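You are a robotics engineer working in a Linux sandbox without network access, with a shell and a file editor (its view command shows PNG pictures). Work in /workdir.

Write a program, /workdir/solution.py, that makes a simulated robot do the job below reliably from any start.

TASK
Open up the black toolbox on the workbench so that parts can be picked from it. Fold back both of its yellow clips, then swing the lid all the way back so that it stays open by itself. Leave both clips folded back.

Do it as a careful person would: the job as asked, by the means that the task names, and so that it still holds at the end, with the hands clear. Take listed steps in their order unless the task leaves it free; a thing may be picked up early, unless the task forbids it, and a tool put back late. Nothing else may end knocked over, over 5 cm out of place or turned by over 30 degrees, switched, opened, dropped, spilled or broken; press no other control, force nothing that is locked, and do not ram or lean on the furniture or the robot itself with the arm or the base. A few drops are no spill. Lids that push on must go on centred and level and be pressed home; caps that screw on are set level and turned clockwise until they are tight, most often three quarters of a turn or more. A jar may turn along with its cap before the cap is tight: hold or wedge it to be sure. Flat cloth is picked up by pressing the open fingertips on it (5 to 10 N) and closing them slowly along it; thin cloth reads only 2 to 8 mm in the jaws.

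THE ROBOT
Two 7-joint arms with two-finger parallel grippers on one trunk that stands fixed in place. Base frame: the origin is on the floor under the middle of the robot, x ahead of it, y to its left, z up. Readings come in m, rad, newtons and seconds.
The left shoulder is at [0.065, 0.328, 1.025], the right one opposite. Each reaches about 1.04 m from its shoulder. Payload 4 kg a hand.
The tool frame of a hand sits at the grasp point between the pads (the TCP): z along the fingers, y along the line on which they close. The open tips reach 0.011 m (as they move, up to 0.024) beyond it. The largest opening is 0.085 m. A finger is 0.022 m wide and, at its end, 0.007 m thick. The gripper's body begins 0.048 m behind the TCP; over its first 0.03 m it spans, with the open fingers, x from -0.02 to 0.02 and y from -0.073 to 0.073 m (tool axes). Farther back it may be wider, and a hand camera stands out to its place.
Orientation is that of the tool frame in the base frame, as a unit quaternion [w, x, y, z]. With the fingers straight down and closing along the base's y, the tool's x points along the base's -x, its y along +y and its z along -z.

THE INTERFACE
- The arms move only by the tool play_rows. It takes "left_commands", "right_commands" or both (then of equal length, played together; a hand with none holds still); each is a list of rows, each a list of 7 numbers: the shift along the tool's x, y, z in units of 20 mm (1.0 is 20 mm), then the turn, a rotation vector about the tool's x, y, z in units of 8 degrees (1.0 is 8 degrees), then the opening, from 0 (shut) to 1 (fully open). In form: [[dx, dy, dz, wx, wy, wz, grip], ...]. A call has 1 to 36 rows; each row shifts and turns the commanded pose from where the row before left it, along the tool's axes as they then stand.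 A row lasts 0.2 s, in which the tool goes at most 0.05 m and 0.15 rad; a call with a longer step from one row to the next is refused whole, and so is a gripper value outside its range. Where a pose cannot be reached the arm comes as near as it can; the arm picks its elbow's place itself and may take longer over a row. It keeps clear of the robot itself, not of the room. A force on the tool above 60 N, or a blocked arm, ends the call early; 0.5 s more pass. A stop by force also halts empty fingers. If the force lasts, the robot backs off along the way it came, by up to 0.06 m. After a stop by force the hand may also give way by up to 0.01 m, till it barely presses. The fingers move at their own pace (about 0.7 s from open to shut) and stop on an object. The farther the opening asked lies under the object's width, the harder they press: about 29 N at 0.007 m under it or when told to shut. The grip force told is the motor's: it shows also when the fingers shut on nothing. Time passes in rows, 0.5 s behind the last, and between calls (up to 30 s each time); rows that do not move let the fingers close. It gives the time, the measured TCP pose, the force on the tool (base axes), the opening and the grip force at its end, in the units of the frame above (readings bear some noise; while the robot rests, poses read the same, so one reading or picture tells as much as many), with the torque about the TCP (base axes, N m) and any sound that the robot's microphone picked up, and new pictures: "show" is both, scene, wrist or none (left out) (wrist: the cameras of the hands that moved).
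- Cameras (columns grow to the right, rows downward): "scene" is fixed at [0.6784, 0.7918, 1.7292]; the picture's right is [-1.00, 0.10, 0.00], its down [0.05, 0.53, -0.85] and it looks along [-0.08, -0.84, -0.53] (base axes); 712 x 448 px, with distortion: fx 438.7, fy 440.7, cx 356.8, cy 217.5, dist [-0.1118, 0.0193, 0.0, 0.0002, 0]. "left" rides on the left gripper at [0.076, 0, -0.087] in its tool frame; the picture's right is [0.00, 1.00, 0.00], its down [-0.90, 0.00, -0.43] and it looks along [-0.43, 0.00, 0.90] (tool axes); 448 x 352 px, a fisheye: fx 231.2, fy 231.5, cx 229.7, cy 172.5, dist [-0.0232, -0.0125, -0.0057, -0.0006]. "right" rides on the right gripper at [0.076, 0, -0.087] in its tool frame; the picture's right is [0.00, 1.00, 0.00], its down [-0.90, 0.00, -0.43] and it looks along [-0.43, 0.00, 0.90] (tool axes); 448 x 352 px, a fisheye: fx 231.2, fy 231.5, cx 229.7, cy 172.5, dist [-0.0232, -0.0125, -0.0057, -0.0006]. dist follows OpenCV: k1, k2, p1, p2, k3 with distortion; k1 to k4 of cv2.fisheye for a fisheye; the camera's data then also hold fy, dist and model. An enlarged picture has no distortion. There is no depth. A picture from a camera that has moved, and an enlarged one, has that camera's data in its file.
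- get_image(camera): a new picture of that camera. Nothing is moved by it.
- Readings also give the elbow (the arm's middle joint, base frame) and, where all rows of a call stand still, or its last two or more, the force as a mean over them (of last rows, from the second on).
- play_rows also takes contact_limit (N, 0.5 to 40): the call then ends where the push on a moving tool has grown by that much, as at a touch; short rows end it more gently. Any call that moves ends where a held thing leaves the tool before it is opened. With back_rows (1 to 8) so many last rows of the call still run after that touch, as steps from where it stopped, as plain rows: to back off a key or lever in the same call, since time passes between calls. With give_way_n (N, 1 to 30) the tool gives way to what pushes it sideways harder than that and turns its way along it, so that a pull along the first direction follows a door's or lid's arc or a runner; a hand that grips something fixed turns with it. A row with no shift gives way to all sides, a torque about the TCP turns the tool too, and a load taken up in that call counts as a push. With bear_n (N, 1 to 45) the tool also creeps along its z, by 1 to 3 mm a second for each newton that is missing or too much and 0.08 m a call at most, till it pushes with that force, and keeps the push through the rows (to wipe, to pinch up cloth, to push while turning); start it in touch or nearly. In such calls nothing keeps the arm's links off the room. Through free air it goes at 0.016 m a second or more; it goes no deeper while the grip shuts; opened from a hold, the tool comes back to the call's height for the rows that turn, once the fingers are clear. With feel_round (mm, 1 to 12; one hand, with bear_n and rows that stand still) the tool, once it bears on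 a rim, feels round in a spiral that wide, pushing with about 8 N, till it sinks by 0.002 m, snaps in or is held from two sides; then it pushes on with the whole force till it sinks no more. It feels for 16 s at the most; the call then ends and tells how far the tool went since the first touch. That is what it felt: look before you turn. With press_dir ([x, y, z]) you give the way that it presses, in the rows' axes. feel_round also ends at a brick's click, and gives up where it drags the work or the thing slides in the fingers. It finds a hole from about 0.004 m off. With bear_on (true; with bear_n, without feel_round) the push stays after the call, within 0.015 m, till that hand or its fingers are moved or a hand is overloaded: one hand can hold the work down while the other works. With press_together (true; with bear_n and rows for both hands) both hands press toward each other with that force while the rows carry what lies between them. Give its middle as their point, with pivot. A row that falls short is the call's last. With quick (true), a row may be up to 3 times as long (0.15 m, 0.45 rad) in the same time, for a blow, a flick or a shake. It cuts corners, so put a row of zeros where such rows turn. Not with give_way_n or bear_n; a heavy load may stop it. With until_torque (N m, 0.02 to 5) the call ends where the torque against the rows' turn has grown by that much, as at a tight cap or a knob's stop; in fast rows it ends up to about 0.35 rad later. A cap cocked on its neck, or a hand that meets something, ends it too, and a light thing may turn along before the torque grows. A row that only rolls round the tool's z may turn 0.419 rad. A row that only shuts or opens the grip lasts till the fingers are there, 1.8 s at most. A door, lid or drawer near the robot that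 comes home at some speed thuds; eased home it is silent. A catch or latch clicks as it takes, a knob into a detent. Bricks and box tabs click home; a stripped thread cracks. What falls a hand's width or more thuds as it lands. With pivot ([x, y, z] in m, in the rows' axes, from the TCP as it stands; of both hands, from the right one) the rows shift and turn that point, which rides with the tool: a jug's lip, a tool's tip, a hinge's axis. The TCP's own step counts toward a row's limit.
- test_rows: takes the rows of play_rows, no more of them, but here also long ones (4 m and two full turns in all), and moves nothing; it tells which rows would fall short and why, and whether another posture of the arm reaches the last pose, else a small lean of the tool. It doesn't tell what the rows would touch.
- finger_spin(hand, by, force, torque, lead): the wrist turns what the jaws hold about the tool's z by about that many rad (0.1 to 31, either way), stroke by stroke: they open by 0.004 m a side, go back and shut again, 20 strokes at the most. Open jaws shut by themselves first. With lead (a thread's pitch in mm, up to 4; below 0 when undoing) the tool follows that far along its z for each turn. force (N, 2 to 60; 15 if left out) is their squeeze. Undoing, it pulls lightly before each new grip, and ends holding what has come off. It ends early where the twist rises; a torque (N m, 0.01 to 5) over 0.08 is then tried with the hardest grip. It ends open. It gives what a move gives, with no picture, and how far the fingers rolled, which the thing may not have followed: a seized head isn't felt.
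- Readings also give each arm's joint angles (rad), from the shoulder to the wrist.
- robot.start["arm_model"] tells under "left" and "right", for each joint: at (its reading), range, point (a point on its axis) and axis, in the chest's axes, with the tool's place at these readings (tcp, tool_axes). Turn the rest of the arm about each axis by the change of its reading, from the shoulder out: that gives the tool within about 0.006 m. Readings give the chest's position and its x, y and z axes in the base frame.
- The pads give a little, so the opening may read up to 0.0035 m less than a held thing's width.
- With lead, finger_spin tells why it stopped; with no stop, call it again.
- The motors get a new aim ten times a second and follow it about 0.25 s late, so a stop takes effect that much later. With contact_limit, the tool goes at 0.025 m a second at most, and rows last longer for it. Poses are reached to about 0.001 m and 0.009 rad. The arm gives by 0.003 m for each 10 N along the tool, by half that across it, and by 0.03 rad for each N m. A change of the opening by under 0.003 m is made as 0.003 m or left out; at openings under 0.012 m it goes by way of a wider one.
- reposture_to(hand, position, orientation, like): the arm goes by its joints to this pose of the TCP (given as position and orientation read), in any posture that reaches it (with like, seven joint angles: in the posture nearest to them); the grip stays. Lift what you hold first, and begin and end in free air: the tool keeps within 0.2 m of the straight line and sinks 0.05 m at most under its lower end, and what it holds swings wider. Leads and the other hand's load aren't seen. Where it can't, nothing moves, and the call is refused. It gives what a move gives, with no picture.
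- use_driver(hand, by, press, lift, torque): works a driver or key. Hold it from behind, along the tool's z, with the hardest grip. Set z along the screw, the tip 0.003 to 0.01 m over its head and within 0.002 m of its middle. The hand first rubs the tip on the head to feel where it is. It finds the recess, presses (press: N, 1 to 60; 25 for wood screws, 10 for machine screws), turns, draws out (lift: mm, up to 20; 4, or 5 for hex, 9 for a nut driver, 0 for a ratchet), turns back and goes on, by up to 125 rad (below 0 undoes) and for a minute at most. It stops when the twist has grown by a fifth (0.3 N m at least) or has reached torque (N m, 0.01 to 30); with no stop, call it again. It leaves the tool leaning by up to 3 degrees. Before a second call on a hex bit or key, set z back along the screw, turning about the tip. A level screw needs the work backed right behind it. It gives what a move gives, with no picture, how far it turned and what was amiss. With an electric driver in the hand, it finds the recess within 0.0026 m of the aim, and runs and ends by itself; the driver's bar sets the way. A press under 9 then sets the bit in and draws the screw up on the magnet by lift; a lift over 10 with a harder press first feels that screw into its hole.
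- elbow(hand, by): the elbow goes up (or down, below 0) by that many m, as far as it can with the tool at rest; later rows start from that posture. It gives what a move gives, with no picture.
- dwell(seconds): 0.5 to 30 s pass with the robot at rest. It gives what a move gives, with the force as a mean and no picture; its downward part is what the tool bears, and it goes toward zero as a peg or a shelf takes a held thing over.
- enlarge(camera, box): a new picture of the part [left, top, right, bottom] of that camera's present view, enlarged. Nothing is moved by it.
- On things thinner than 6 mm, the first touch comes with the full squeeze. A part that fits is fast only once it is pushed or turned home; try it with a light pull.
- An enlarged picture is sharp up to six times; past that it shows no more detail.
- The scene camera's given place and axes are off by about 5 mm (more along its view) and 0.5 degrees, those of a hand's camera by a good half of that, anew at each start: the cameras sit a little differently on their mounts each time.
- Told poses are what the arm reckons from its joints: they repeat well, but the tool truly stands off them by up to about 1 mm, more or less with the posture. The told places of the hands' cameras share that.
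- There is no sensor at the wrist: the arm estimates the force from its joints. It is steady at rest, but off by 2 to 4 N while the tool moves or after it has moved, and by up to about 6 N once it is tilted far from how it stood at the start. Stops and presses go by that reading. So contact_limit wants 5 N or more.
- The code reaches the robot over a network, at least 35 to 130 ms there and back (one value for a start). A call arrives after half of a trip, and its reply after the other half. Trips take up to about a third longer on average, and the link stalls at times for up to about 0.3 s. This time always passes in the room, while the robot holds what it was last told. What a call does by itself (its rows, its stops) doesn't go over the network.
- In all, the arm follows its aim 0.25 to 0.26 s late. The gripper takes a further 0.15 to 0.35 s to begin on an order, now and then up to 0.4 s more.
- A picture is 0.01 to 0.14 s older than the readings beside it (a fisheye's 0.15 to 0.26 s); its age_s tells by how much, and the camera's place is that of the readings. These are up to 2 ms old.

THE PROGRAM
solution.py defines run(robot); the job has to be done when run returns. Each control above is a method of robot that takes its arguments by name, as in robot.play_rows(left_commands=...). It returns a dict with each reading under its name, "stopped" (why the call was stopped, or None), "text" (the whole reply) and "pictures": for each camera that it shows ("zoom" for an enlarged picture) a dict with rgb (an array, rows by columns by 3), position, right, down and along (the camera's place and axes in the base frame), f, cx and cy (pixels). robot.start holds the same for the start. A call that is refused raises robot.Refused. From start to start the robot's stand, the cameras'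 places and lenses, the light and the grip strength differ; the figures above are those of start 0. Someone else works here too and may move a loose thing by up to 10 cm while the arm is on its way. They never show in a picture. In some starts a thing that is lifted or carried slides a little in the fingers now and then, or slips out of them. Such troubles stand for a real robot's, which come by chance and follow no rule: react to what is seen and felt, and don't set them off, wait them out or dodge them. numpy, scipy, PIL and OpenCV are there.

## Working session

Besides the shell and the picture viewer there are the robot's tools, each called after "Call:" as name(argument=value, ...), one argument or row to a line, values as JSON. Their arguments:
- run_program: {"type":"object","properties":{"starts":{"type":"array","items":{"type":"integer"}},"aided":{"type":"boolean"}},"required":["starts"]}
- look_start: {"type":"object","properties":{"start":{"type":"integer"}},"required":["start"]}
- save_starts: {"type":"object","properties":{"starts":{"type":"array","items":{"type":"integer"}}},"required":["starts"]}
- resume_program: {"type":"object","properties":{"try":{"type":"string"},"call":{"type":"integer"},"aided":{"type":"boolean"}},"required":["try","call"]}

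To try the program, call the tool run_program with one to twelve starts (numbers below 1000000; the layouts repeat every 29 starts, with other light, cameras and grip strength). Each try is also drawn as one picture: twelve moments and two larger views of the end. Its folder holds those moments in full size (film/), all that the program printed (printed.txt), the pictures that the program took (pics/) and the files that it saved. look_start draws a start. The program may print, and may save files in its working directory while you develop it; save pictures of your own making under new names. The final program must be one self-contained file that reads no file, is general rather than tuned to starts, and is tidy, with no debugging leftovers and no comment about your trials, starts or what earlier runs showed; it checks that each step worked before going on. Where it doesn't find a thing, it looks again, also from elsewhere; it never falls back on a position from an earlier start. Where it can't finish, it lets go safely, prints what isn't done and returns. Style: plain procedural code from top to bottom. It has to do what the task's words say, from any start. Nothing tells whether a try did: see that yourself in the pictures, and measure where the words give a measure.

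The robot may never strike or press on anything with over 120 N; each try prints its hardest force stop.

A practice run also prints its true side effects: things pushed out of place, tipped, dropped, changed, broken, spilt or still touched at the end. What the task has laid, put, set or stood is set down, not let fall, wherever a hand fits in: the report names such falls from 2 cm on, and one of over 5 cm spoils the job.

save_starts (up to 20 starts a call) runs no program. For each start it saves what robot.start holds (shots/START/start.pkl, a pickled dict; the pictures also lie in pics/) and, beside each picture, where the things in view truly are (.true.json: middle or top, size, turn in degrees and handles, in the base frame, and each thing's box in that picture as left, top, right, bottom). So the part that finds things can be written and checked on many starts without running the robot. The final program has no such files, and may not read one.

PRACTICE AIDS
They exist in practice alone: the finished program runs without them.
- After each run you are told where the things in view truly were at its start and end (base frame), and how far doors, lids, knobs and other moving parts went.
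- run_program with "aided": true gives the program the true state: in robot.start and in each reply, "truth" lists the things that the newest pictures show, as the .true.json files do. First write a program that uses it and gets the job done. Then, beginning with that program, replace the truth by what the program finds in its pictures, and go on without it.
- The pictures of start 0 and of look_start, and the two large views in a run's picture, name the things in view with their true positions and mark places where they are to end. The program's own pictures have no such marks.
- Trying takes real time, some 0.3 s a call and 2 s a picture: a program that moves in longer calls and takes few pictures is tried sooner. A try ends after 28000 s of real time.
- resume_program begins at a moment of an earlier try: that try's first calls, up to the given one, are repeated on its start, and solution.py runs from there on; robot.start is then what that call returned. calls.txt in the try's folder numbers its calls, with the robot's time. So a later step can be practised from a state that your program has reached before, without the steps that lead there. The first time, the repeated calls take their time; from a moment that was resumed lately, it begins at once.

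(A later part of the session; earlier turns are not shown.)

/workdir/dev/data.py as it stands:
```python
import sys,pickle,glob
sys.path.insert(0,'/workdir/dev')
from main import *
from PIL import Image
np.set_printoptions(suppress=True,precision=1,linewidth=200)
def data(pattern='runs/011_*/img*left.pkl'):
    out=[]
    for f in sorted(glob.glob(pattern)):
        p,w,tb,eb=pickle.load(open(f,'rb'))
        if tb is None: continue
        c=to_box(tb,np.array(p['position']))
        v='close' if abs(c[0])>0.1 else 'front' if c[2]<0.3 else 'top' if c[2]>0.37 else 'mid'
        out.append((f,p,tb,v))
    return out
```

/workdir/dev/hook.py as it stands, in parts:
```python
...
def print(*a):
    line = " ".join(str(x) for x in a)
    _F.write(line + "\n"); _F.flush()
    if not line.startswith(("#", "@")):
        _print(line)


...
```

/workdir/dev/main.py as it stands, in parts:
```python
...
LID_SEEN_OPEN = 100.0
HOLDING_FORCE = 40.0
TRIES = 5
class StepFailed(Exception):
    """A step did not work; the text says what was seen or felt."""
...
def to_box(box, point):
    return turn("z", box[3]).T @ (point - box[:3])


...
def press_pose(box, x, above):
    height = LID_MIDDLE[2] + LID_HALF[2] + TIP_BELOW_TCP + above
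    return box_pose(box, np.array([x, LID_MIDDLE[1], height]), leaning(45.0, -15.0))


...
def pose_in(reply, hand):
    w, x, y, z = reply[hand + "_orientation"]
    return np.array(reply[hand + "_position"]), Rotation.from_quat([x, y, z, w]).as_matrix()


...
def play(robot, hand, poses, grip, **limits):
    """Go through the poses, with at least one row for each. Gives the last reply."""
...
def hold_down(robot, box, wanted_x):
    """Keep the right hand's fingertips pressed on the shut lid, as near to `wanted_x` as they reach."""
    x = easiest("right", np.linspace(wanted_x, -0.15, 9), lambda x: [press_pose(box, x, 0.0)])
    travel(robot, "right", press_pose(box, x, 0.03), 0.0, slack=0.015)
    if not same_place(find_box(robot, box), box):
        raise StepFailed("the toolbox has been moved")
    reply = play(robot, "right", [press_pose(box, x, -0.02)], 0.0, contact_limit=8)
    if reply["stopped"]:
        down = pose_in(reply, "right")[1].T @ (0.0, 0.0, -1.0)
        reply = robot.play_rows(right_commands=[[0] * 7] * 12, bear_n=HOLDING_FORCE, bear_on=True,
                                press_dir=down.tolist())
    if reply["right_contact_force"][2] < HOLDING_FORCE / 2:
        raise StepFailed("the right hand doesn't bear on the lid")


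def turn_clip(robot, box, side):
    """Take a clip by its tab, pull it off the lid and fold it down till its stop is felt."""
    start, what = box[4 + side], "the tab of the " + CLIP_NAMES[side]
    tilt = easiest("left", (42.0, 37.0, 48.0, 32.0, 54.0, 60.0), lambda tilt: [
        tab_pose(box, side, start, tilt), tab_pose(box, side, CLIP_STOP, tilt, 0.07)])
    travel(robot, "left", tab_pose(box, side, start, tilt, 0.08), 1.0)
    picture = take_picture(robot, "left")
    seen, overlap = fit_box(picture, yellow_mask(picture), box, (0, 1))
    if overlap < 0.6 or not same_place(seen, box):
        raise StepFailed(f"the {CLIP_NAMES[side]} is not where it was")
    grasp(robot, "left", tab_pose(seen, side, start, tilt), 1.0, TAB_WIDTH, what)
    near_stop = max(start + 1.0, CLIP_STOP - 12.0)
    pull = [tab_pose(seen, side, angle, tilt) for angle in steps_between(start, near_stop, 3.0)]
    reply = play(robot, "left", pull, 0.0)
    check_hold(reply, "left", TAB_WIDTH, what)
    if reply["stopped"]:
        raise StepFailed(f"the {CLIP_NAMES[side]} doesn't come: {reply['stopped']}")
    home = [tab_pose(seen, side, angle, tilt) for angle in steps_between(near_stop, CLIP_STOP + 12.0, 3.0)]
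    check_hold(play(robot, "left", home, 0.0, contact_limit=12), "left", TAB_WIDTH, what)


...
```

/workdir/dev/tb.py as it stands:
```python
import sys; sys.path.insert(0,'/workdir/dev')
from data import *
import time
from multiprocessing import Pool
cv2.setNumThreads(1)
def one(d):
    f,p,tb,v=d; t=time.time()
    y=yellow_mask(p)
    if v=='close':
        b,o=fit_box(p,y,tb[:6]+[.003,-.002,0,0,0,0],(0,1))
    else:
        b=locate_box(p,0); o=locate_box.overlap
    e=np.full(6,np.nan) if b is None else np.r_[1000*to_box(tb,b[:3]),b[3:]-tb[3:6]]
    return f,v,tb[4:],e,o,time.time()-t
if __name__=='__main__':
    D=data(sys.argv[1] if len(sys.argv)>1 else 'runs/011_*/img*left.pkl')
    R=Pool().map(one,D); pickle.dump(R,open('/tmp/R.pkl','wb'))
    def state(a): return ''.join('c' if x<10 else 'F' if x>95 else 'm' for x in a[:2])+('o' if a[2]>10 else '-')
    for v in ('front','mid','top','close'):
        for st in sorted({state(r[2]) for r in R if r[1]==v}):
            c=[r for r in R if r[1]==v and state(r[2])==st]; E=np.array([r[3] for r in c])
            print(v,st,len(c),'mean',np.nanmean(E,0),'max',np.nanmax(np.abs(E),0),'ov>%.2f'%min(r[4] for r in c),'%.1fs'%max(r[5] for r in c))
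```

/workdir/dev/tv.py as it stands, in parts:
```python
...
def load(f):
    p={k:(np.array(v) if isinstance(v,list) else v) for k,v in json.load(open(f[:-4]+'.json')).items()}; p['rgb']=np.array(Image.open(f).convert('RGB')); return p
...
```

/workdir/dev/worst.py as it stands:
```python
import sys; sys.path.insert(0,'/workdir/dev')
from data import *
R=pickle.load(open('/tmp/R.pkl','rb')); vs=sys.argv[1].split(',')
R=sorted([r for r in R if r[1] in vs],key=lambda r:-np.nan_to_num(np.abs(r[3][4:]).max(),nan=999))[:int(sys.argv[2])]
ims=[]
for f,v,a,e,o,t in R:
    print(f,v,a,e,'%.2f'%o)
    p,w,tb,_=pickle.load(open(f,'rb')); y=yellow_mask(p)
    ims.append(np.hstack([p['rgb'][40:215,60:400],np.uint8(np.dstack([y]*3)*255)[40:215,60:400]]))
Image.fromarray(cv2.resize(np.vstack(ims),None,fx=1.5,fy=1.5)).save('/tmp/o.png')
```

Call:
resume_program(
  try="012_start9",
  call=18,
  aided=true,
)

```text
start 9: the program ran to its end; ended at 133 s after 48 calls; force stops 0; side effects: toolbox lid was not taken as far as it goes; picture: runs/013_start9/film.png
truly, at the start (base frame, m): near toolbox left clip middle [0.697, 0.165, 0.995], turned to 0.0 degrees (shut 0.0, open 100.0); near toolbox right clip middle [0.471, -0.061, 0.995], turned to 0.0 degrees (shut 0.0, open 100.0); near toolbox lid middle [0.692, -0.056, 1.031], turned to -0.0 degrees (shut 0.0, open 105.0)
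truly, at the end (base frame, m): near toolbox left clip middle [0.698, 0.166, 0.995], turned to 0.0 degrees (shut 0.0, open 100.0); near toolbox right clip middle [0.472, -0.061, 0.995], turned to 0.0 degrees (shut 0.0, open 100.0); near toolbox lid middle [0.693, -0.056, 1.031], turned to -0.0 degrees (shut 0.0, open 105.0); near toolbox middle [0.689, -0.052, 0.88], turned -135.0 degrees
truly, parts that move: near toolbox left clip turns from 0 (shut) to 100 (open) degrees: 0 at the start, 0 to 0 on the way, 0 at the end; near toolbox right clip turns from 0 (shut) to 100 (open) degrees: 0 at the start, 0 to 0 on the way, 0 at the end; near toolbox lid turns from 0 (shut) to 105 (open) degrees: -0 at the start, -0 to -0 on the way, -0 at the end
45 30 12 0 [-9.  2. 30.] [ 0.049 -0.142  0.134] [ 0.049 -0.142  0.134] right joints allow a turn about the tool's z of: [3.84, -3.665]
   later [-9.  2. 29.]
45 34 12 0 [-8.  1. 34.] [ 0.05  -0.143  0.134] [ 0.049 -0.142  0.134] right joints allow a turn about the tool's z of: [3.84, -3.665]
   later [-8.  1. 34.]
45 40 6 0 [-8.  1. 31.] [ 0.049 -0.142  0.134] [ 0.049 -0.142  0.134] right joints allow a turn about the tool's z of: [3.84, -3.665]
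   later [-12.   3.  38.]
30 40 12 0 [-0.  2.  0.] [ 0.05  -0.142  0.136] [ 0.048 -0.142  0.136] right joints allow a turn about the tool's z of: [3.491, -3.316] | stops so far: 1 | stopped in row 12 (right hand): the arm was blocked; the commanded pose is now the measured one
   later [-1.  2.  1.]
30 40 12 1 [-19.   7.  34.] [ 0.05  -0.142  0.136] [ 0.065 -0.146  0.136] right joints allow a turn about the tool's z of: [3.316, -3.316] | stops so far: 1
   later [-19.   7.  34.]
45 40 12 1 [-16.   5.  31.] [ 0.049 -0.142  0.134] [ 0.081 -0.15   0.134] right joints allow a turn about the tool's z of: [3.84, -3.665] | stops so far: 1
   later [-18.   5.  35.]
```

```bash
cd /workdir && sed -i 's/^HOLDING_FORCE = 40.0/HOLDING_FORCE = 32.0/' dev/main.py && cat dev/main.py dev/hook.py > solution.py
cat > dev/sum.py <<'E'
import sys,re,glob
for d in sys.argv[1:]:
    L=open(d+'/log.txt').read().split('\n'); print('==',d)
    print('  box errs:',' '.join(re.sub(r'\s+',' ',l.split('err')[1]).replace('[ ','[') + l.split(']')[1][:5] for l in L if l.startswith('@ box') and 'err' in l))
    for l in L:
        if l.startswith('@ lid') or (l and l[0] not in '#@') or 'heard' in l or 'blocked' in l or 'reach' in l or 'REFUSED' in l or l.startswith('@ box None'): print('  ',l[:230])
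E
```

```text
(no output)
```

Call:
run_program(
  starts=[9,3,6,8],
  aided=true,
)

```text
start 9: the program ran to its end; ended at 226 s after 122 calls; force stops 0; side effects: none; picture: runs/014_start9/film.png
truly, at the start (base frame, m): near toolbox left clip middle [0.697, 0.165, 0.995], turned to 0.0 degrees (shut 0.0, open 100.0); near toolbox right clip middle [0.471, -0.061, 0.995], turned to 0.0 degrees (shut 0.0, open 100.0); near toolbox lid middle [0.692, -0.056, 1.031], turned to -0.0 degrees (shut 0.0, open 105.0)
truly, at the end (base frame, m): near toolbox left clip middle [0.671, 0.2, 0.931], turned to 100.0 degrees (shut 0.0, open 100.0); near toolbox right clip middle [0.449, -0.031, 0.931], turned to 100.0 degrees (shut 0.0, open 100.0); near toolbox lid middle [0.842, -0.187, 1.129], turned to 105.0 degrees (shut 0.0, open 105.0)
truly, parts that move: near toolbox left clip turns from 0 (shut) to 100 (open) degrees: 0 at the start, 0 to 100 on the way, 100 at the end; near toolbox right clip turns from 0 (shut) to 100 (open) degrees: 0 at the start, 0 to 100 on the way, 100 at the end; near toolbox lid turns from 0 (shut) to 105 (open) degrees: -0 at the start, -0 to 105 on the way, 105 at the end
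Both clips are folded back and the lid stands open.

start 3: the program ran to its end; ended at 169 s after 113 calls; force stops 0; side effects: toolbox lid was not taken as far as it goes; picture: runs/014_start3/film.png
truly, at the start (base frame, m): near toolbox left clip middle [0.768, 0.165, 0.995], turned to 0.0 degrees (shut 0.0, open 100.0); near toolbox right clip middle [0.542, -0.061, 0.995], turned to 0.0 degrees (shut 0.0, open 100.0); near toolbox lid middle [0.763, -0.056, 1.031], turned to -0.0 degrees (shut 0.0, open 105.0)
truly, at the end (base frame, m): near toolbox left clip middle [0.768, 0.165, 0.995], turned to 0.0 degrees (shut 0.0, open 100.0); near toolbox right clip middle [0.542, -0.061, 0.995], turned to 0.0 degrees (shut 0.0, open 100.0); near toolbox lid middle [0.763, -0.056, 1.031], turned to -0.0 degrees (shut 0.0, open 105.0); near toolbox middle [0.759, -0.052, 0.88], turned -135.0 degrees
truly, parts that move: near toolbox left clip turns from 0 (shut) to 100 (open) degrees: 0 at the start, 0 to 0 on the way, 0 at the end; near toolbox right clip turns from 0 (shut) to 100 (open) degrees: 0 at the start, 0 to 0 on the way, 0 at the end; near toolbox lid turns from 0 (shut) to 105 (open) degrees: -0 at the start, -0 to -0 on the way, -0 at the end
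Looking again, since the right hand doesn't bear on the lid
Looking again, since the right hand doesn't bear on the lid
Looking again, since the right hand doesn't bear on the lid
Looking again, since the right hand doesn't bear on the lid
Looking again, since the right hand doesn't bear on the lid
Giving up, since the left clip stands at 1 degrees
Not done: fold back the left clip, fold back the right clip, swing the lid back

start 6: the program ran to its end; ended at 171 s after 109 calls; force stops 0; side effects: toolbox lid was not taken as far as it goes; picture: runs/014_start6/film.png
truly, at the start (base frame, m): near toolbox left clip middle [0.733, 0.201, 0.995], turned to 0.0 degrees (shut 0.0, open 100.0); near toolbox right clip middle [0.506, -0.026, 0.995], turned to 0.0 degrees (shut 0.0, open 100.0); near toolbox lid middle [0.728, -0.021, 1.031], turned to -0.0 degrees (shut 0.0, open 105.0)
truly, at the end (base frame, m): near toolbox left clip middle [0.733, 0.201, 0.995], turned to 0.0 degrees (shut 0.0, open 100.0); near toolbox right clip middle [0.506, -0.025, 0.995], turned to 0.0 degrees (shut 0.0, open 100.0); near toolbox lid middle [0.728, -0.02, 1.031], turned to -0.0 degrees (shut 0.0, open 105.0); near toolbox middle [0.724, -0.017, 0.88], turned -135.0 degrees
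truly, parts that move: near toolbox left clip turns from 0 (shut) to 100 (open) degrees: 0 at the start, 0 to 0 on the way, 0 at the end; near toolbox right clip turns from 0 (shut) to 100 (open) degrees: 0 at the start, 0 to 0 on the way, 0 at the end; near toolbox lid turns from 0 (shut) to 105 (open) degrees: -0 at the start, -0 to -0 on the way, -0 at the end
Looking again, since the right hand doesn't bear on the lid
Looking again, since the right hand doesn't bear on the lid
Looking again, since the right hand doesn't bear on the lid
Looking again, since the right hand doesn't bear on the lid
Looking again, since the right hand doesn't bear on the lid
Giving up, since the left clip stands at 0 degrees
Not done: fold back the left clip, fold back the right clip, swing the lid back

start 8: the program ran to its end; ended at 170 s after 109 calls; force stops 0; side effects: toolbox lid was not taken as far as it goes; picture: runs/014_start8/film.png
truly, at the start (base frame, m): near toolbox left clip middle [0.839, 0.165, 0.995], turned to 0.0 degrees (shut 0.0, open 100.0); near toolbox right clip middle [0.612, -0.061, 0.995], turned to 0.0 degrees (shut 0.0, open 100.0); near toolbox lid middle [0.834, -0.056, 1.031], turned to -0.0 degrees (shut 0.0, open 105.0)
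truly, at the end (base frame, m): near toolbox left clip middle [0.839, 0.165, 0.995], turned to 0.0 degrees (shut 0.0, open 100.0); near toolbox right clip middle [0.613, -0.061, 0.995], turned to 0.0 degrees (shut 0.0, open 100.0); near toolbox lid middle [0.834, -0.056, 1.031], turned to -0.0 degrees (shut 0.0, open 105.0); near toolbox middle [0.83, -0.052, 0.88], turned -135.0 degrees
truly, parts that move: near toolbox left clip turns from 0 (shut) to 100 (open) degrees: 0 at the start, 0 to 0 on the way, 0 at the end; near toolbox right clip turns from 0 (shut) to 100 (open) degrees: 0 at the start, 0 to 0 on the way, 0 at the end; near toolbox lid turns from 0 (shut) to 105 (open) degrees: -0 at the start, -0 to -0 on the way, -0 at the end
Looking again, since the right hand doesn't bear on the lid
Looking again, since the right hand doesn't bear on the lid
Looking again, since the right hand doesn't bear on the lid
Looking again, since the right hand doesn't bear on the lid
Looking again, since the right hand doesn't bear on the lid
Giving up, since the left clip stands at 2 degrees
Not done: fold back the left clip, fold back the right clip, swing the lid back
```

```bash
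cd /workdir && python3 dev/sum.py runs/014_*
```

```text
== runs/014_start3
  box errs:  [-17. -4.7 -4.1 -0.4 0. 0. ] 0.78  [-1.3 -2.1 -4.7 -0.3 0.8 0. ] 0.95  [-1.1 -2.1 -4.8 -0.5 0.9 0. ] 0.94  [-1.3 -2.2 -4.6 -0.6 1.1 0. ] 0.94  [-1.1 -1.9 -4.5 -0.4 1.1 0. ] 0.95  [-1.2 -1.6 -4.7 -0.2 0.5 0. ] 0.94  [-1.1 -2.3 -4.5 -0.7 1.4 0. ] 0.94  [-1.3 -1.6 -5.1 -0.4 0.4 0. ] 0.95  [-1.4 -2.2 -4.5 -0.5 1.3 0. ] 0.94  [-1.2 -1.6 -4.9 -0.4 0.4 0. ] 0.94  [-1.6 -0.5 -4.8 -0.1 0. 0. ] 0.95  [-1.6 -1.7 -4.9 -0.7 0.9 0. ] 0.94  [-1.5 -1.3 -5.1 -0.7 0.7 0. ] 0.94
   # 27 55s fold_clip>hold_down r 12 [ 0.065 -0.142  0.136] F [-2.  0.  3.] w 0.0 q [ 0.2  0.8 -0.4  1.   0.4  0.6 -0.1] [ 0.  0. -0.] stops so far: 1 | stopped in row 12 (right hand): the arm was blocked; the commanded pose is now t
   Looking again, since the right hand doesn't bear on the lid
   # 45 79s fold_clip>hold_down r 12 [ 0.065 -0.142  0.136] F [-3. -1.  4.] w 0.0 q [ 0.2  0.8 -0.4  1.   0.3  0.6 -0. ] [ 0.  0. -0.] stops so far: 2 | stopped in row 12 (right hand): the arm was blocked; the commanded pose is now t
   Looking again, since the right hand doesn't bear on the lid
   # 63 103s fold_clip>hold_down r 12 [ 0.064 -0.142  0.137] F [-3. -0.  4.] w 0.0 q [ 0.2  0.8 -0.4  1.   0.3  0.6 -0. ] [ 0.  0. -0.] stops so far: 3 | stopped in row 12 (right hand): the arm was blocked; the commanded pose is now 
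   Looking again, since the right hand doesn't bear on the lid
   # 81 127s fold_clip>hold_down r 12 [ 0.064 -0.143  0.136] F [-4. -1.  4.] w 0.0 q [ 0.2  0.8 -0.4  1.   0.3  0.6 -0. ] [ 0.  0. -0.] stops so far: 4 | stopped in row 12 (right hand): the arm was blocked; the commanded pose is now 
   Looking again, since the right hand doesn't bear on the lid
   # 99 151s fold_clip>hold_down r 12 [ 0.065 -0.14   0.137] F [-3. -0.  4.] w 0.0 q [ 0.2  0.7 -0.4  1.   0.3  0.6  0. ] [ 0.  0. -0.] stops so far: 5 | stopped in row 12 (right hand): the arm was blocked; the commanded pose is now 
   Looking again, since the right hand doesn't bear on the lid
   Giving up, since the left clip stands at 1 degrees
   Not done: fold back the left clip, fold back the right clip, swing the lid back
== runs/014_start6
  box errs:  [7.3 -10.4 -12.1 -0.3 1. 0. ] 0.80  [-0.9 0.3 -5.7 0.1 1. 1. ] 0.95  [-0.3 1.2 -6.6 -0.1 0. 0.1] 0.95  [-0.3 1.3 -6.6 -0.1 0. 0.1] 0.95  [-0.4 1.1 -6.6 -0.1 0. 0. ] 0.95  [-0.1 1.9 -6.7 -0.1 0. 0. ] 0.95  [-0.2 1.4 -6.9 -0.2 0. 0. ] 0.95  [-0.4 1.1 -6.4 -0.1 0. 0.1] 0.95  [-0.4 1.3 -6.4 -0.2 0. 0. ] 0.94  [-0.6 1.9 -6.6 0.2 0. 0. ] 0.94  [-0.4 1. -6.6 -0.2 0. 0.1] 0.94  [-0.1 1.1 -6.4 -0.2 0.3 0.1] 0.95
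   # 23 52s fold_clip>hold_down r 12 [ 0.096 -0.142  0.141] F [-2. -1.  2.] w 0.0 q [ 0.3  0.8 -0.5  0.9  0.5  0.6 -0.2] [ 0.  0. -0.] stops so far: 1 | stopped in row 12 (right hand): the arm was blocked; the commanded pose is now t
   Looking again, since the right hand doesn't bear on the lid
   # 41 76s fold_clip>hold_down r 12 [ 0.095 -0.142  0.141] F [ 0. -1.  3.] w 0.0 q [ 0.3  0.8 -0.4  1.   0.5  0.6 -0.2] [ 0.  0. -0.] stops so far: 2 | stopped in row 12 (right hand): the arm was blocked; the commanded pose is now t
   Looking again, since the right hand doesn't bear on the lid
   # 59 101s fold_clip>hold_down r 12 [ 0.096 -0.141  0.141] F [-1. -1.  2.] w 0.0 q [ 0.3  0.8 -0.4  1.   0.4  0.6 -0.2] [ 0.  0. -0.] stops so far: 3 | stopped in row 12 (right hand): the arm was blocked; the commanded pose is now 
   Looking again, since the right hand doesn't bear on the lid
   # 77 127s fold_clip>hold_down r 12 [ 0.095 -0.142  0.14 ] F [-2.  0.  2.] w 0.0 q [ 0.3  0.8 -0.4  1.   0.4  0.6 -0.2] [ 0.  0. -0.] stops so far: 4 | stopped in row 12 (right hand): the arm was blocked; the commanded pose is now 
   Looking again, since the right hand doesn't bear on the lid
   # 95 152s fold_clip>hold_down r 12 [ 0.097 -0.14   0.14 ] F [-0. -1.  3.] w 0.0 q [ 0.3  0.8 -0.4  1.   0.4  0.6 -0.2] [ 0.  0. -0.] stops so far: 5 | stopped in row 12 (right hand): the arm was blocked; the commanded pose is now 
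   Looking again, since the right hand doesn't bear on the lid
   Giving up, since the left clip stands at 0 degrees
   Not done: fold back the left clip, fold back the right clip, swing the lid back
== runs/014_start8
  box errs:  [-9.4 -0.5 10.4 0.1 0. 0. ] 0.81  [1. 4.6 -0.8 -0.7 1.9 0. ] 0.94  [0.9 5.2 -1.3 -0.3 0.7 0. ] 0.94  [1. 4.5 -1. -0.3 1.2 0. ] 0.95  [0.8 5.5 -1.2 -0.2 0.3 0. ] 0.94  [0.8 4.7 -0.9 -0.3 1.2 0. ] 0.94  [1.1 4.9 -0.9 -0.3 0.7 0. ] 0.94  [1. 5.1 -0.5 -0.1 0.8 0. ] 0.94  [0.8 4.6 -1. -0.5 1.4 0. ] 0.94  [0.6 5.5 -1.1 -0.3 1.1 0. ] 0.94  [0.7 5.1 -0.7 -0.3 1.2 0. ] 0.94  [0.5 4.9 -0.8 -0.5 1.6 0. ] 0.94
   # 23 53s fold_clip>hold_down r 12 [ 0.003 -0.142  0.136] F [ 1. -1.  3.] w 0.0 q [ 0.1  0.8 -0.5  1.   0.3  0.6  0.1] [ 0.  0. -0.] stops so far: 1 | stopped in row 12 (right hand): the arm was blocked; the commanded pose is now t
   Looking again, since the right hand doesn't bear on the lid
   # 41 77s fold_clip>hold_down r 12 [ 0.003 -0.143  0.135] F [ 0. -0.  2.] w 0.0 q [ 0.1  0.8 -0.5  0.9  0.3  0.6  0.1] [ 0.  0. -0.] stops so far: 2 | stopped in row 12 (right hand): the arm was blocked; the commanded pose is now t
   Looking again, since the right hand doesn't bear on the lid
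   # 59 102s fold_clip>hold_down r 12 [ 0.003 -0.143  0.136] F [1. 1. 3.] w 0.0 q [ 0.1  0.8 -0.4  0.9  0.2  0.6  0.1] [ 0.  0. -0.] stops so far: 3 | stopped in row 12 (right hand): the arm was blocked; the commanded pose is now the
   Looking again, since the right hand doesn't bear on the lid
   # 77 127s fold_clip>hold_down r 12 [ 0.004 -0.142  0.135] F [-1.  1.  2.] w 0.0 q [ 0.1  0.8 -0.4  1.   0.2  0.6  0.1] [ 0.  0. -0.] stops so far: 4 | stopped in row 12 (right hand): the arm was blocked; the commanded pose is now 
   Looking again, since the right hand doesn't bear on the lid
   # 95 152s fold_clip>hold_down r 12 [ 0.004 -0.142  0.135] F [0. 1. 4.] w 0.0 q [ 0.1  0.8 -0.4  0.9  0.2  0.6  0.1] [ 0.  0. -0.] stops so far: 5 | stopped in row 12 (right hand): the arm was blocked; the commanded pose is now the
   Looking again, since the right hand doesn't bear on the lid
   Giving up, since the left clip stands at 2 degrees
   Not done: fold back the left clip, fold back the right clip, swing the lid back
== runs/014_start9
  box errs:  [-0.5 -2.1 -5.8 1.3 0.7 5.3] 0.82  [1.3 0.4 -7.7 0.1 0. 0. ] 0.94  [1.7 0. -7.6 -0.1 0.5 0. ] 0.94  [1.3 -2.9 -5.4 -0.3 -1.6 2. ] 0.93  [1.5 -2.8 -5.5 -0.4 -1.4 1.9] 0.93  [1.9 -4.1 -5.2 -0.1 -0.9 -2.5] 0.93  [2.1 -4.1 -4.9 -0. -0.8 -2. ] 0.93  [1.5 -3.4 -4.6 0.2 -1.6 -1.3] 0.92
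   @ lid_angle 105.0 105.0 0.54
   Both clips are folded back and the lid stands open.
```

```bash
cd /workdir && python3 - <<'E'
import pickle,glob,sys
sys.path.insert(0,'dev')
from main import *
np.set_printoptions(suppress=True,precision=1,linewidth=200)
b0=None
for f in sorted(glob.glob('runs/014_start9/img*.pkl')):
    p,w,tb,eb=pickle.load(open(f,'rb'))
    if b0 is None: b0=tb
    print(f[-16:],w,1000*to_box(b0,tb[:3]),tb[3:])
E
grep -E "hold_down r|turn_clip l|set_grip|swing_back" runs/014_start9/log.txt | cut -c1-175
```

```text
mg_010_scene.pkl find_box>hints>take_picture [0. 0. 0.] [45.1  0.   0.  -0. ]
img_014_left.pkl find_box>take_picture [0. 0. 0.] [45.1  0.   0.  -0. ]
img_020_left.pkl hold_down>find_box>take_picture [0. 0. 0.] [45.1  0.   0.  -0. ]
img_027_left.pkl fold_clip>turn_clip>take_picture [0. 0. 0.] [45.1  0.   0.  -0. ]
img_044_left.pkl fold_clip>find_box>take_picture [3.6 7.1 0. ] [ 46.4 100.    0.   -0. ]
img_050_left.pkl hold_down>find_box>take_picture [3.6 7.1 0. ] [ 46.4 100.    0.   -0. ]
img_057_left.pkl fold_clip>turn_clip>take_picture [3.6 7.1 0. ] [ 46.4 100.    0.   -0. ]
img_074_left.pkl fold_clip>find_box>take_picture [5.7 8.5 0. ] [ 46.1 100.   99.8  -0. ]
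img_080_left.pkl hold_down>find_box>take_picture [5.7 8.5 0. ] [ 46.1 100.   99.8  -0. ]
img_118_left.pkl open_lid>find_box>take_picture [6.4 7.8 0. ] [ 46.1 100.  100.  105. ]
mg_122_right.pkl open_lid>see_lid>take_picture [6.4 7.8 0. ] [ 46.1 100.  100.  105. ]
# 22 48s fold_clip>hold_down r 3 [ 0.096 -0.143  0.141] F [0. 0. 2.] w 0.0 q [ 0.2  0.7 -0.5  1.1  0.4  0.6 -0.2] [ 0.  0. -0.] stopped in row 2 (right hand): the force on the
# 23 51s fold_clip>hold_down r 12 [ 0.095 -0.142  0.141] F [-7.  2. 32.] w 0.0 q [ 0.2  0.7 -0.5  1.2  0.5  0.5 -0.2] [ 0.  0. -0.] 
# 30 63s turn_clip>grasp>set_grip l 1 [0.159 0.028 0.099] F [-2.  1. -0.] w 0.05 q [-0.5  0.7 -0.9  1.5  0.2  0.6  0.6] [ 0.  0. -0.] 
# 33 72s fold_clip>turn_clip l 30 [ 0.159  0.102 -0.   ] F [-4.  1.  3.] w 0.05 q [-0.7  0.7 -1.   1.8  0.2  0.3  0.7] [97.  0. -0.] 
# 35 74s fold_clip>turn_clip l 8 [ 0.16   0.101 -0.004] F [-2.  1. -1.] w 0.05 q [-0.7  0.7 -1.   1.8  0.2  0.3  0.7] [100.   0.  -0.] stopped in row 3 (left hand): the force 
# 37 77s fold_clip>let_go>set_grip l 1 [ 0.16   0.101 -0.005] F [ 0.  1. -1.] w 0.0853 q [-0.7  0.7 -0.9  1.8  0.2  0.3  0.7] [100.   0.  -0.] 
# 52 99s fold_clip>hold_down r 3 [-0.096 -0.141  0.139] F [1. 0. 3.] w 0.0 q [-0.3  0.3 -0.7  1.7  0.2  0.4  0.1] [100.   0.  -0.] stopped in row 3 (right hand): the force on 
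# 53 102s fold_clip>hold_down r 12 [-0.096 -0.141  0.139] F [-10.   4.  32.] w 0.0 q [-0.3  0.3 -0.7  1.8  0.2  0.3  0.1] [100.   0.  -0.] 
# 60 115s turn_clip>grasp>set_grip l 1 [-0.161  0.032  0.099] F [-2.  0. -1.] w 0.05 q [-1.8 -0.3 -2.4  1.8 -0.6  0.5  0.6] [100.   0.  -0.] 
# 63 124s fold_clip>turn_clip l 29 [-0.16   0.098  0.004] F [-1. -5.  4.] w 0.05 q [-2.1 -0.2 -2.7  2.2 -1.4  0.2  1.5] [100.   87.6  -0. ] 
# 65 127s fold_clip>turn_clip l 8 [-0.159  0.093 -0.013] F [ 1.  1. -1.] w 0.05 q [-2.  -0.3 -2.5  2.2 -1.7  0.3  1.7] [100.   99.8  -0. ] stopped in row 6 (left hand): the fo
# 67 129s fold_clip>let_go>set_grip l 1 [-0.159  0.093 -0.014] F [ 1.  1. -1.] w 0.0853 q [-2.  -0.3 -2.5  2.2 -1.7  0.3  1.7] [100.   99.7  -0. ] 
# 82 151s raise_and_hand_over>hold_down r 3 [-0.091 -0.142  0.139] F [ 0. -1.  2.] w 0.0 q [-0.3  0.4 -0.7  1.7  0.2  0.4  0. ] [100.   99.8  -0. ] stopped in row 3 (right han
# 83 154s open_lid>raise_and_hand_over>hold_down r 12 [-0.092 -0.142  0.138] F [-10.   3.  32.] w 0.0 q [-0.3  0.3 -0.7  1.7  0.2  0.3  0. ] [100.   99.9  -0. ] 
# 88 164s raise_and_hand_over>grasp>set_grip l 1 [-0.001  0.028  0.087] F [ 1. -3.  3.] w 0.0115 q [-0.6  0.7 -1.3  2.2 -0.3 -0.4  2.5] [100. 100.  -0.] 
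# 100 189s take_lid_side>grasp>set_grip r 1 [-0.211 -0.123  0.159] F [-1.  1. -1.] w 0.0583 q [-1.1  1.6 -1.7  2.2  0.6  0.   2. ] [100.  100.   24.6] 
# 103 194s raise_and_hand_over>let_go>set_grip l 1 [-0.    -0.013  0.212] F [ 0. -1. -1.] w 0.0853 q [ 0.   0.3 -0.5  1.4 -0.1  0.8  1.9] [100.  100.   24.6] 
# 107 201s open_lid>swing_back>set_grip r 1 [-0.21  -0.123  0.159] F [ 3.  3. -3.] w 0.067 q [-1.1  1.6 -1.7  2.2  0.6  0.   2. ] [100.  100.   23.3] 
# 109 208s open_lid>swing_back r 23 [-0.211 -0.335  0.236] F [ 2. -1. -1.] w 0.067 q [-1.1  1.6 -1.8  1.7  0.   0.2  1.4] [100.  100.   99.2] 
# 111 212s open_lid>swing_back r 11 [-0.209 -0.36   0.226] F [2. 5. 3.] w 0.0677 q [-1.1  1.6 -1.8  1.7 -0.   0.2  1.3] [100. 100. 105.] 
# 113 215s open_lid>let_go>set_grip r 1 [-0.209 -0.36   0.226] F [ 4.  1. -1.] w 0.0853 q [-1.1  1.6 -1.8  1.7 -0.   0.2  1.3] [100. 100. 105.] 
```

```bash
cd /workdir && python3 - <<'E'
s=open('/workdir/dev/main.py').read()
def rep(a,b):
    global s
    assert s.count(a)==1,a
    s=s.replace(a,b)
rep("HOLDING_FORCE = 32.0","HOLDING_FORCES = (25.0, 18.0)")
a=s.index('    reply = play(robot, "right", [press_pose(box, x, -0.02)]'); b=s.index('def turn_clip(')
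s=s[:a]+'''    touch = play(robot, "right", [press_pose(box, x, -0.02)], 0.0, contact_limit=8)
    if not touch["stopped"]:
        raise StepFailed("the right hand doesn't meet the lid")
    down = pose_in(touch, "right")[1].T @ (0.0, 0.0, -1.0)
    for force in HOLDING_FORCES:
        reply = robot.play_rows(right_commands=[[0] * 7] * 12, bear_n=force, bear_on=True, press_dir=down.tolist())
        if not reply["stopped"] and reply["right_contact_force"][2] > 0.6 * force:
            return
    raise StepFailed("the right hand doesn't bear on the lid")


'''+s[b:]
open('/workdir/dev/main.py','w').write(s)
t=open('/workdir/dev/sum.py').read()
t=t.replace("""    print('  box errs:',' '.join(re.sub(r'\\s+',' ',l.split('err')[1]).replace('[ ','[') + l.split(']')[1][:5] for l in L if l.startswith('@ box') and 'err' in l))
""","""    B=[l for l in L if l.startswith('@ box') and 'err' in l][1:]
    if B:
        E=np.array([[float(x) for x in l.split('err')[1].strip(' []').split()] for l in B])
        print('  box err min',E.min(0),'max',E.max(0),'overlap',min(l.split(']')[1][:5] for l in B),'close',[l.split(']')[1][1:5] for l in L if l.startswith('@ close')])
    else:
        B=[l for l in L if l.startswith('@ box') and 'None' not in l][1:]
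        if B: print('  overlap',min(l.split(']')[1][:5] for l in B),'last',B[-1].split(']')[0][6:],'close',[l.split(']')[1][1:5] for l in L if l.startswith('@ close')])
""").replace("import sys,re,glob","import sys,re,glob,numpy as np").replace("l[:230]","l[:200]").replace("(l and l[0] not in '#@')","(l and l[0] not in '#@B')")
open('/workdir/dev/sum.py','w').write(t)
E
cat dev/main.py dev/hook.py > solution.py
```

```text
(no output)
```

Call:
run_program(
  starts=[3,6,8,9],
  aided=true,
)

```text
start 3: the program ran to its end; ended at 250 s after 138 calls; force stops 0; side effects: none; picture: runs/015_start3/film.png
truly, at the start (base frame, m): near toolbox left clip middle [0.768, 0.165, 0.995], turned to 0.0 degrees (shut 0.0, open 100.0); near toolbox right clip middle [0.542, -0.061, 0.995], turned to 0.0 degrees (shut 0.0, open 100.0); near toolbox lid middle [0.763, -0.056, 1.031], turned to -0.0 degrees (shut 0.0, open 105.0)
truly, at the end (base frame, m): near toolbox left clip middle [0.743, 0.187, 0.931], turned to 100.0 degrees (shut 0.0, open 100.0); near toolbox right clip middle [0.526, -0.048, 0.931], turned to 100.0 degrees (shut 0.0, open 100.0); near toolbox lid middle [0.922, -0.196, 1.129], turned to 105.0 degrees (shut 0.0, open 105.0)
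truly, parts that move: near toolbox left clip turns from 0 (shut) to 100 (open) degrees: 0 at the start, 0 to 100 on the way, 100 at the end; near toolbox right clip turns from 0 (shut) to 100 (open) degrees: 0 at the start, 0 to 100 on the way, 100 at the end; near toolbox lid turns from 0 (shut) to 105 (open) degrees: -0 at the start, -0 to 105 on the way, 105 at the end
Both clips are folded back and the lid stands open.

start 6: the program ran to its end; ended at 230 s after 122 calls; force stops 0; side effects: none; picture: runs/015_start6/film.png
truly, at the start (base frame, m): near toolbox left clip middle [0.733, 0.201, 0.995], turned to 0.0 degrees (shut 0.0, open 100.0); near toolbox right clip middle [0.506, -0.026, 0.995], turned to 0.0 degrees (shut 0.0, open 100.0); near toolbox lid middle [0.728, -0.021, 1.031], turned to -0.0 degrees (shut 0.0, open 105.0)
truly, at the end (base frame, m): near toolbox left clip middle [0.705, 0.232, 0.931], turned to 100.0 degrees (shut 0.0, open 100.0); near toolbox right clip middle [0.482, 0.003, 0.931], turned to 100.0 degrees (shut 0.0, open 100.0); near toolbox lid middle [0.874, -0.155, 1.129], turned to 105.0 degrees (shut 0.0, open 105.0)
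truly, parts that move: near toolbox left clip turns from 0 (shut) to 100 (open) degrees: 0 at the start, 0 to 100 on the way, 100 at the end; near toolbox right clip turns from 0 (shut) to 100 (open) degrees: 0 at the start, 0 to 100 on the way, 100 at the end; near toolbox lid turns from 0 (shut) to 105 (open) degrees: -0 at the start, -0 to 105 on the way, 105 at the end
Both clips are folded back and the lid stands open.

start 8: the program ran to its end; ended at 230 s after 122 calls; force stops 0; side effects: none; picture: runs/015_start8/film.png
truly, at the start (base frame, m): near toolbox left clip middle [0.839, 0.165, 0.995], turned to 0.0 degrees (shut 0.0, open 100.0); near toolbox right clip middle [0.612, -0.061, 0.995], turned to 0.0 degrees (shut 0.0, open 100.0); near toolbox lid middle [0.834, -0.056, 1.031], turned to -0.0 degrees (shut 0.0, open 105.0)
truly, at the end (base frame, m): near toolbox left clip middle [0.814, 0.19, 0.931], turned to 100.0 degrees (shut 0.0, open 100.0); near toolbox right clip middle [0.59, -0.038, 0.931], turned to 100.0 degrees (shut 0.0, open 100.0); near toolbox lid middle [0.981, -0.198, 1.129], turned to 105.0 degrees (shut 0.0, open 105.0)
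truly, parts that move: near toolbox left clip turns from 0 (shut) to 100 (open) degrees: 0 at the start, 0 to 100 on the way, 100 at the end; near toolbox right clip turns from 0 (shut) to 100 (open) degrees: 0 at the start, 0 to 100 on the way, 100 at the end; near toolbox lid turns from 0 (shut) to 105 (open) degrees: -0 at the start, -0 to 105 on the way, 105 at the end
Both clips are folded back and the lid stands open.

start 9: the program ran to its end; ended at 227 s after 122 calls; force stops 0; side effects: none; picture: runs/015_start9/film.png
truly, at the start (base frame, m): near toolbox left clip middle [0.697, 0.165, 0.995], turned to 0.0 degrees (shut 0.0, open 100.0); near toolbox right clip middle [0.471, -0.061, 0.995], turned to 0.0 degrees (shut 0.0, open 100.0); near toolbox lid middle [0.692, -0.056, 1.031], turned to -0.0 degrees (shut 0.0, open 105.0)
truly, at the end (base frame, m): near toolbox left clip middle [0.672, 0.199, 0.931], turned to 100.0 degrees (shut 0.0, open 100.0); near toolbox right clip middle [0.448, -0.029, 0.931], turned to 100.0 degrees (shut 0.0, open 100.0); near toolbox lid middle [0.839, -0.189, 1.129], turned to 105.0 degrees (shut 0.0, open 105.0)
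truly, parts that move: near toolbox left clip turns from 0 (shut) to 100 (open) degrees: 0 at the start, 0 to 100 on the way, 100 at the end; near toolbox right clip turns from 0 (shut) to 100 (open) degrees: 0 at the start, 0 to 100 on the way, 100 at the end; near toolbox lid turns from 0 (shut) to 105 (open) degrees: -0 at the start, -0 to 105 on the way, 105 at the end
Both clips are folded back and the lid stands open.
```

```bash
cd /workdir && python3 dev/sum.py runs/015_*
```

```text
== runs/015_start3
  box err min [-11.2  -5.9 -13.5  -0.7 -45.2  -4.3] max [-1.   1.8 -3.1  3.9  0.7  0.5] overlap  0.84 close ['0.87', '0.87']
   @ lid_angle 105.0 105.0 0.63
== runs/015_start6
  box err min [-0.7 -2.4 -6.8 -0.7 -1.3 -1.8] max [-0.1  1.5 -3.3 -0.   0.   2.2] overlap  0.93 close ['0.88', '0.84']
   @ lid_angle 105.0 105.0 0.52
== runs/015_start8
  box err min [ 0.3  2.1 -1.2 -0.7 -2.2 -2.2] max [1.  4.6 2.5 0.3 2.  1. ] overlap  0.92 close ['0.88', '0.88']
   @ lid_angle 104.0 105.0 0.52
== runs/015_start9
  box err min [ 1.3 -3.9 -7.6 -0.5 -1.1 -2.1] max [ 2.2  0.5 -4.7  0.2  0.9  1.9] overlap  0.92 close ['0.87', '0.84']
   @ lid_angle 104.0 105.0 0.56
```

```bash
cd /workdir && grep -E "^@|take_lid_side|swing_back|raise_and_hand_over (l|r)|grasp>set" runs/015_start3/log.txt | sed -e 's/open_lid>//; s/raise_and_hand_over/rho/; s/take_lid_side/tls/' | cut -c1-165; python3 dev/tb.py 'runs/015_start3/img*left.pkl' >/dev/null; python3 dev/worst.py mid,top,front 3
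```

```text
@ box [ 0.6565  0.0304  0.9507 44.5953  0.      0.    ] 0.79 err [-14.2  -5.7   0.7  -0.4   0.    0. ]
@ box [ 0.6629  0.0427  0.9452 44.6902  0.4512  0.    ] 0.94 err [-1.  -1.6 -4.8 -0.3  0.5  0. ]
@ box [ 0.6631  0.0421  0.9452 44.6527  0.6649  0.    ] 0.94 err [-1.2 -2.1 -4.8 -0.3  0.7  0. ]
@ close [-0.0009  0.0005] 0.87 err [-0.0005 -0.0013 -0.0048]
# 30 63s turn_clip>grasp>set_grip l 1 [0.161 0.028 0.1  ] F [-1. -3.  1.] w 0.0499 q [-0.4  0.8 -0.9  1.2  0.2  0.7  0.6] [ 0.  0. -0.] 
@ box [ 0.657   0.0441  0.9442 47.8778 80.5571  0.    ] 0.87 err [ -3.8   1.8  -5.8   2.5 -19.4   0. ]
@ box [ 0.6625  0.0414  0.9461 44.7031 97.5438  0.    ] 0.90 err [-1.8 -3.9 -3.9 -0.7 -2.5  0. ]
@ box [ 0.6624  0.0411  0.9461 44.9873 96.8229  0.5027] 0.89 err [-2.1 -4.1 -3.9 -0.4 -3.2  0.5]
@ box [ 0.6628  0.0414  0.9459 44.8813 97.0437  0.238 ] 0.87 err [-1.7 -4.2 -4.1 -0.5 -3.   0.2]
@ close [-0.0009  0.0024] 0.87 err [ 0.0005 -0.0025 -0.0039]
# 68 125s turn_clip>grasp>set_grip l 1 [-0.158  0.029  0.101] F [3. 1. 3.] w 0.0499 q [ 0.1  0.4 -0.7  1.8  0.4  0.4 -0.2] [100.   0.  -0.] 
@ box [  0.6578   0.0339   0.9365  49.2499  54.8416 100.    ] 0.85 err [-11.2  -5.9 -13.5   3.9 -45.2   0. ]
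@ box [  0.6582   0.0432   0.9434  49.1051  74.9201 100.    ] 0.84 err [ -4.4   0.4  -6.6   3.7 -25.1   0. ]
@ box [ 0.6642  0.0414  0.9454 45.7768 94.7543 95.7098] 0.85 err [-1.4 -5.2 -4.6  0.4 -5.2 -4.3]
@ box [ 0.659   0.0434  0.9441 48.6761 80.1786 99.8543] 0.85 err [ -3.6   0.   -5.9   3.3 -19.8  -0.1]
# 104 187s rho>grasp>set_grip l 1 [0.    0.028 0.089] F [-0. -4.  9.] w 0.0115 q [-0.2  0.5 -0.5  2.1  0.5 -0.6  1.5] [100. 100.  -0.] 
# 111 200s rho l 15 [-0.002 -0.009  0.208] F [-3.  7.  3.] w 0.012 q [-0.3  0.6 -1.2  1.3  0.7  0.8  1.5] [100.  100.   22.9] 
# 113 205s tls>travel r 14 [-0.289 -0.144  0.15 ] F [-4. -1.  3.] w 0.0852 q [-1.2  1.7 -1.8  1.9  0.4  0.5  2.3] [100.  100.   22.9] 
# 115 210s tls>grasp r 4 [-0.21  -0.124  0.159] F [-3. -1.  3.] w 0.0852 q [-1.   1.7 -1.8  1.9  0.4  0.3  2.3] [100.  100.   22.9] 
# 116 212s tls>grasp>set_grip r 1 [-0.212 -0.126  0.152] F [-8. -3. -5.] w 0.0593 q [-1.   1.7 -1.8  1.9  0.4  0.3  2.3] [100.  100.   23.5] 
# 123 225s swing_back>set_grip r 1 [-0.21  -0.125  0.157] F [-2.  0.  1.] w 0.0665 q [-1.   1.7 -1.8  1.9  0.4  0.3  2.3] [100.  100.   23.9] 
# 125 232s swing_back r 23 [-0.207 -0.337  0.24 ] F [-6. -3.  4.] w 0.0667 q [-1.   1.6 -1.8  1.4 -0.1  0.4  1.5] [100.  100.  100.2] 
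# 127 236s swing_back r 11 [-0.206 -0.361  0.227] F [-9.  3.  7.] w 0.0665 q [-0.9  1.6 -1.7  1.3 -0.2  0.4  1.4] [100. 100. 105.] 
@ box [ 0.6681  0.0361  0.9469 47.9912 94.0042 97.219 ] 0.88 err [-2.2 -4.2 -3.1  0.7 -6.  -2.8]
@ lid_angle 105.0 105.0 0.63
runs/015_start3/img_082_left.pkl front [100. 100.  -0.] [-11.2  -5.9 -13.5   3.9 -45.2   0. ] 0.85
runs/015_start3/img_086_left.pkl front [100. 100.  -0.] [ -4.4   0.4  -6.6   3.7 -25.1   0. ] 0.84
runs/015_start3/img_096_left.pkl front [100. 100.  -0.] [ -3.6   0.   -5.9   3.3 -19.8  -0.1] 0.85
```

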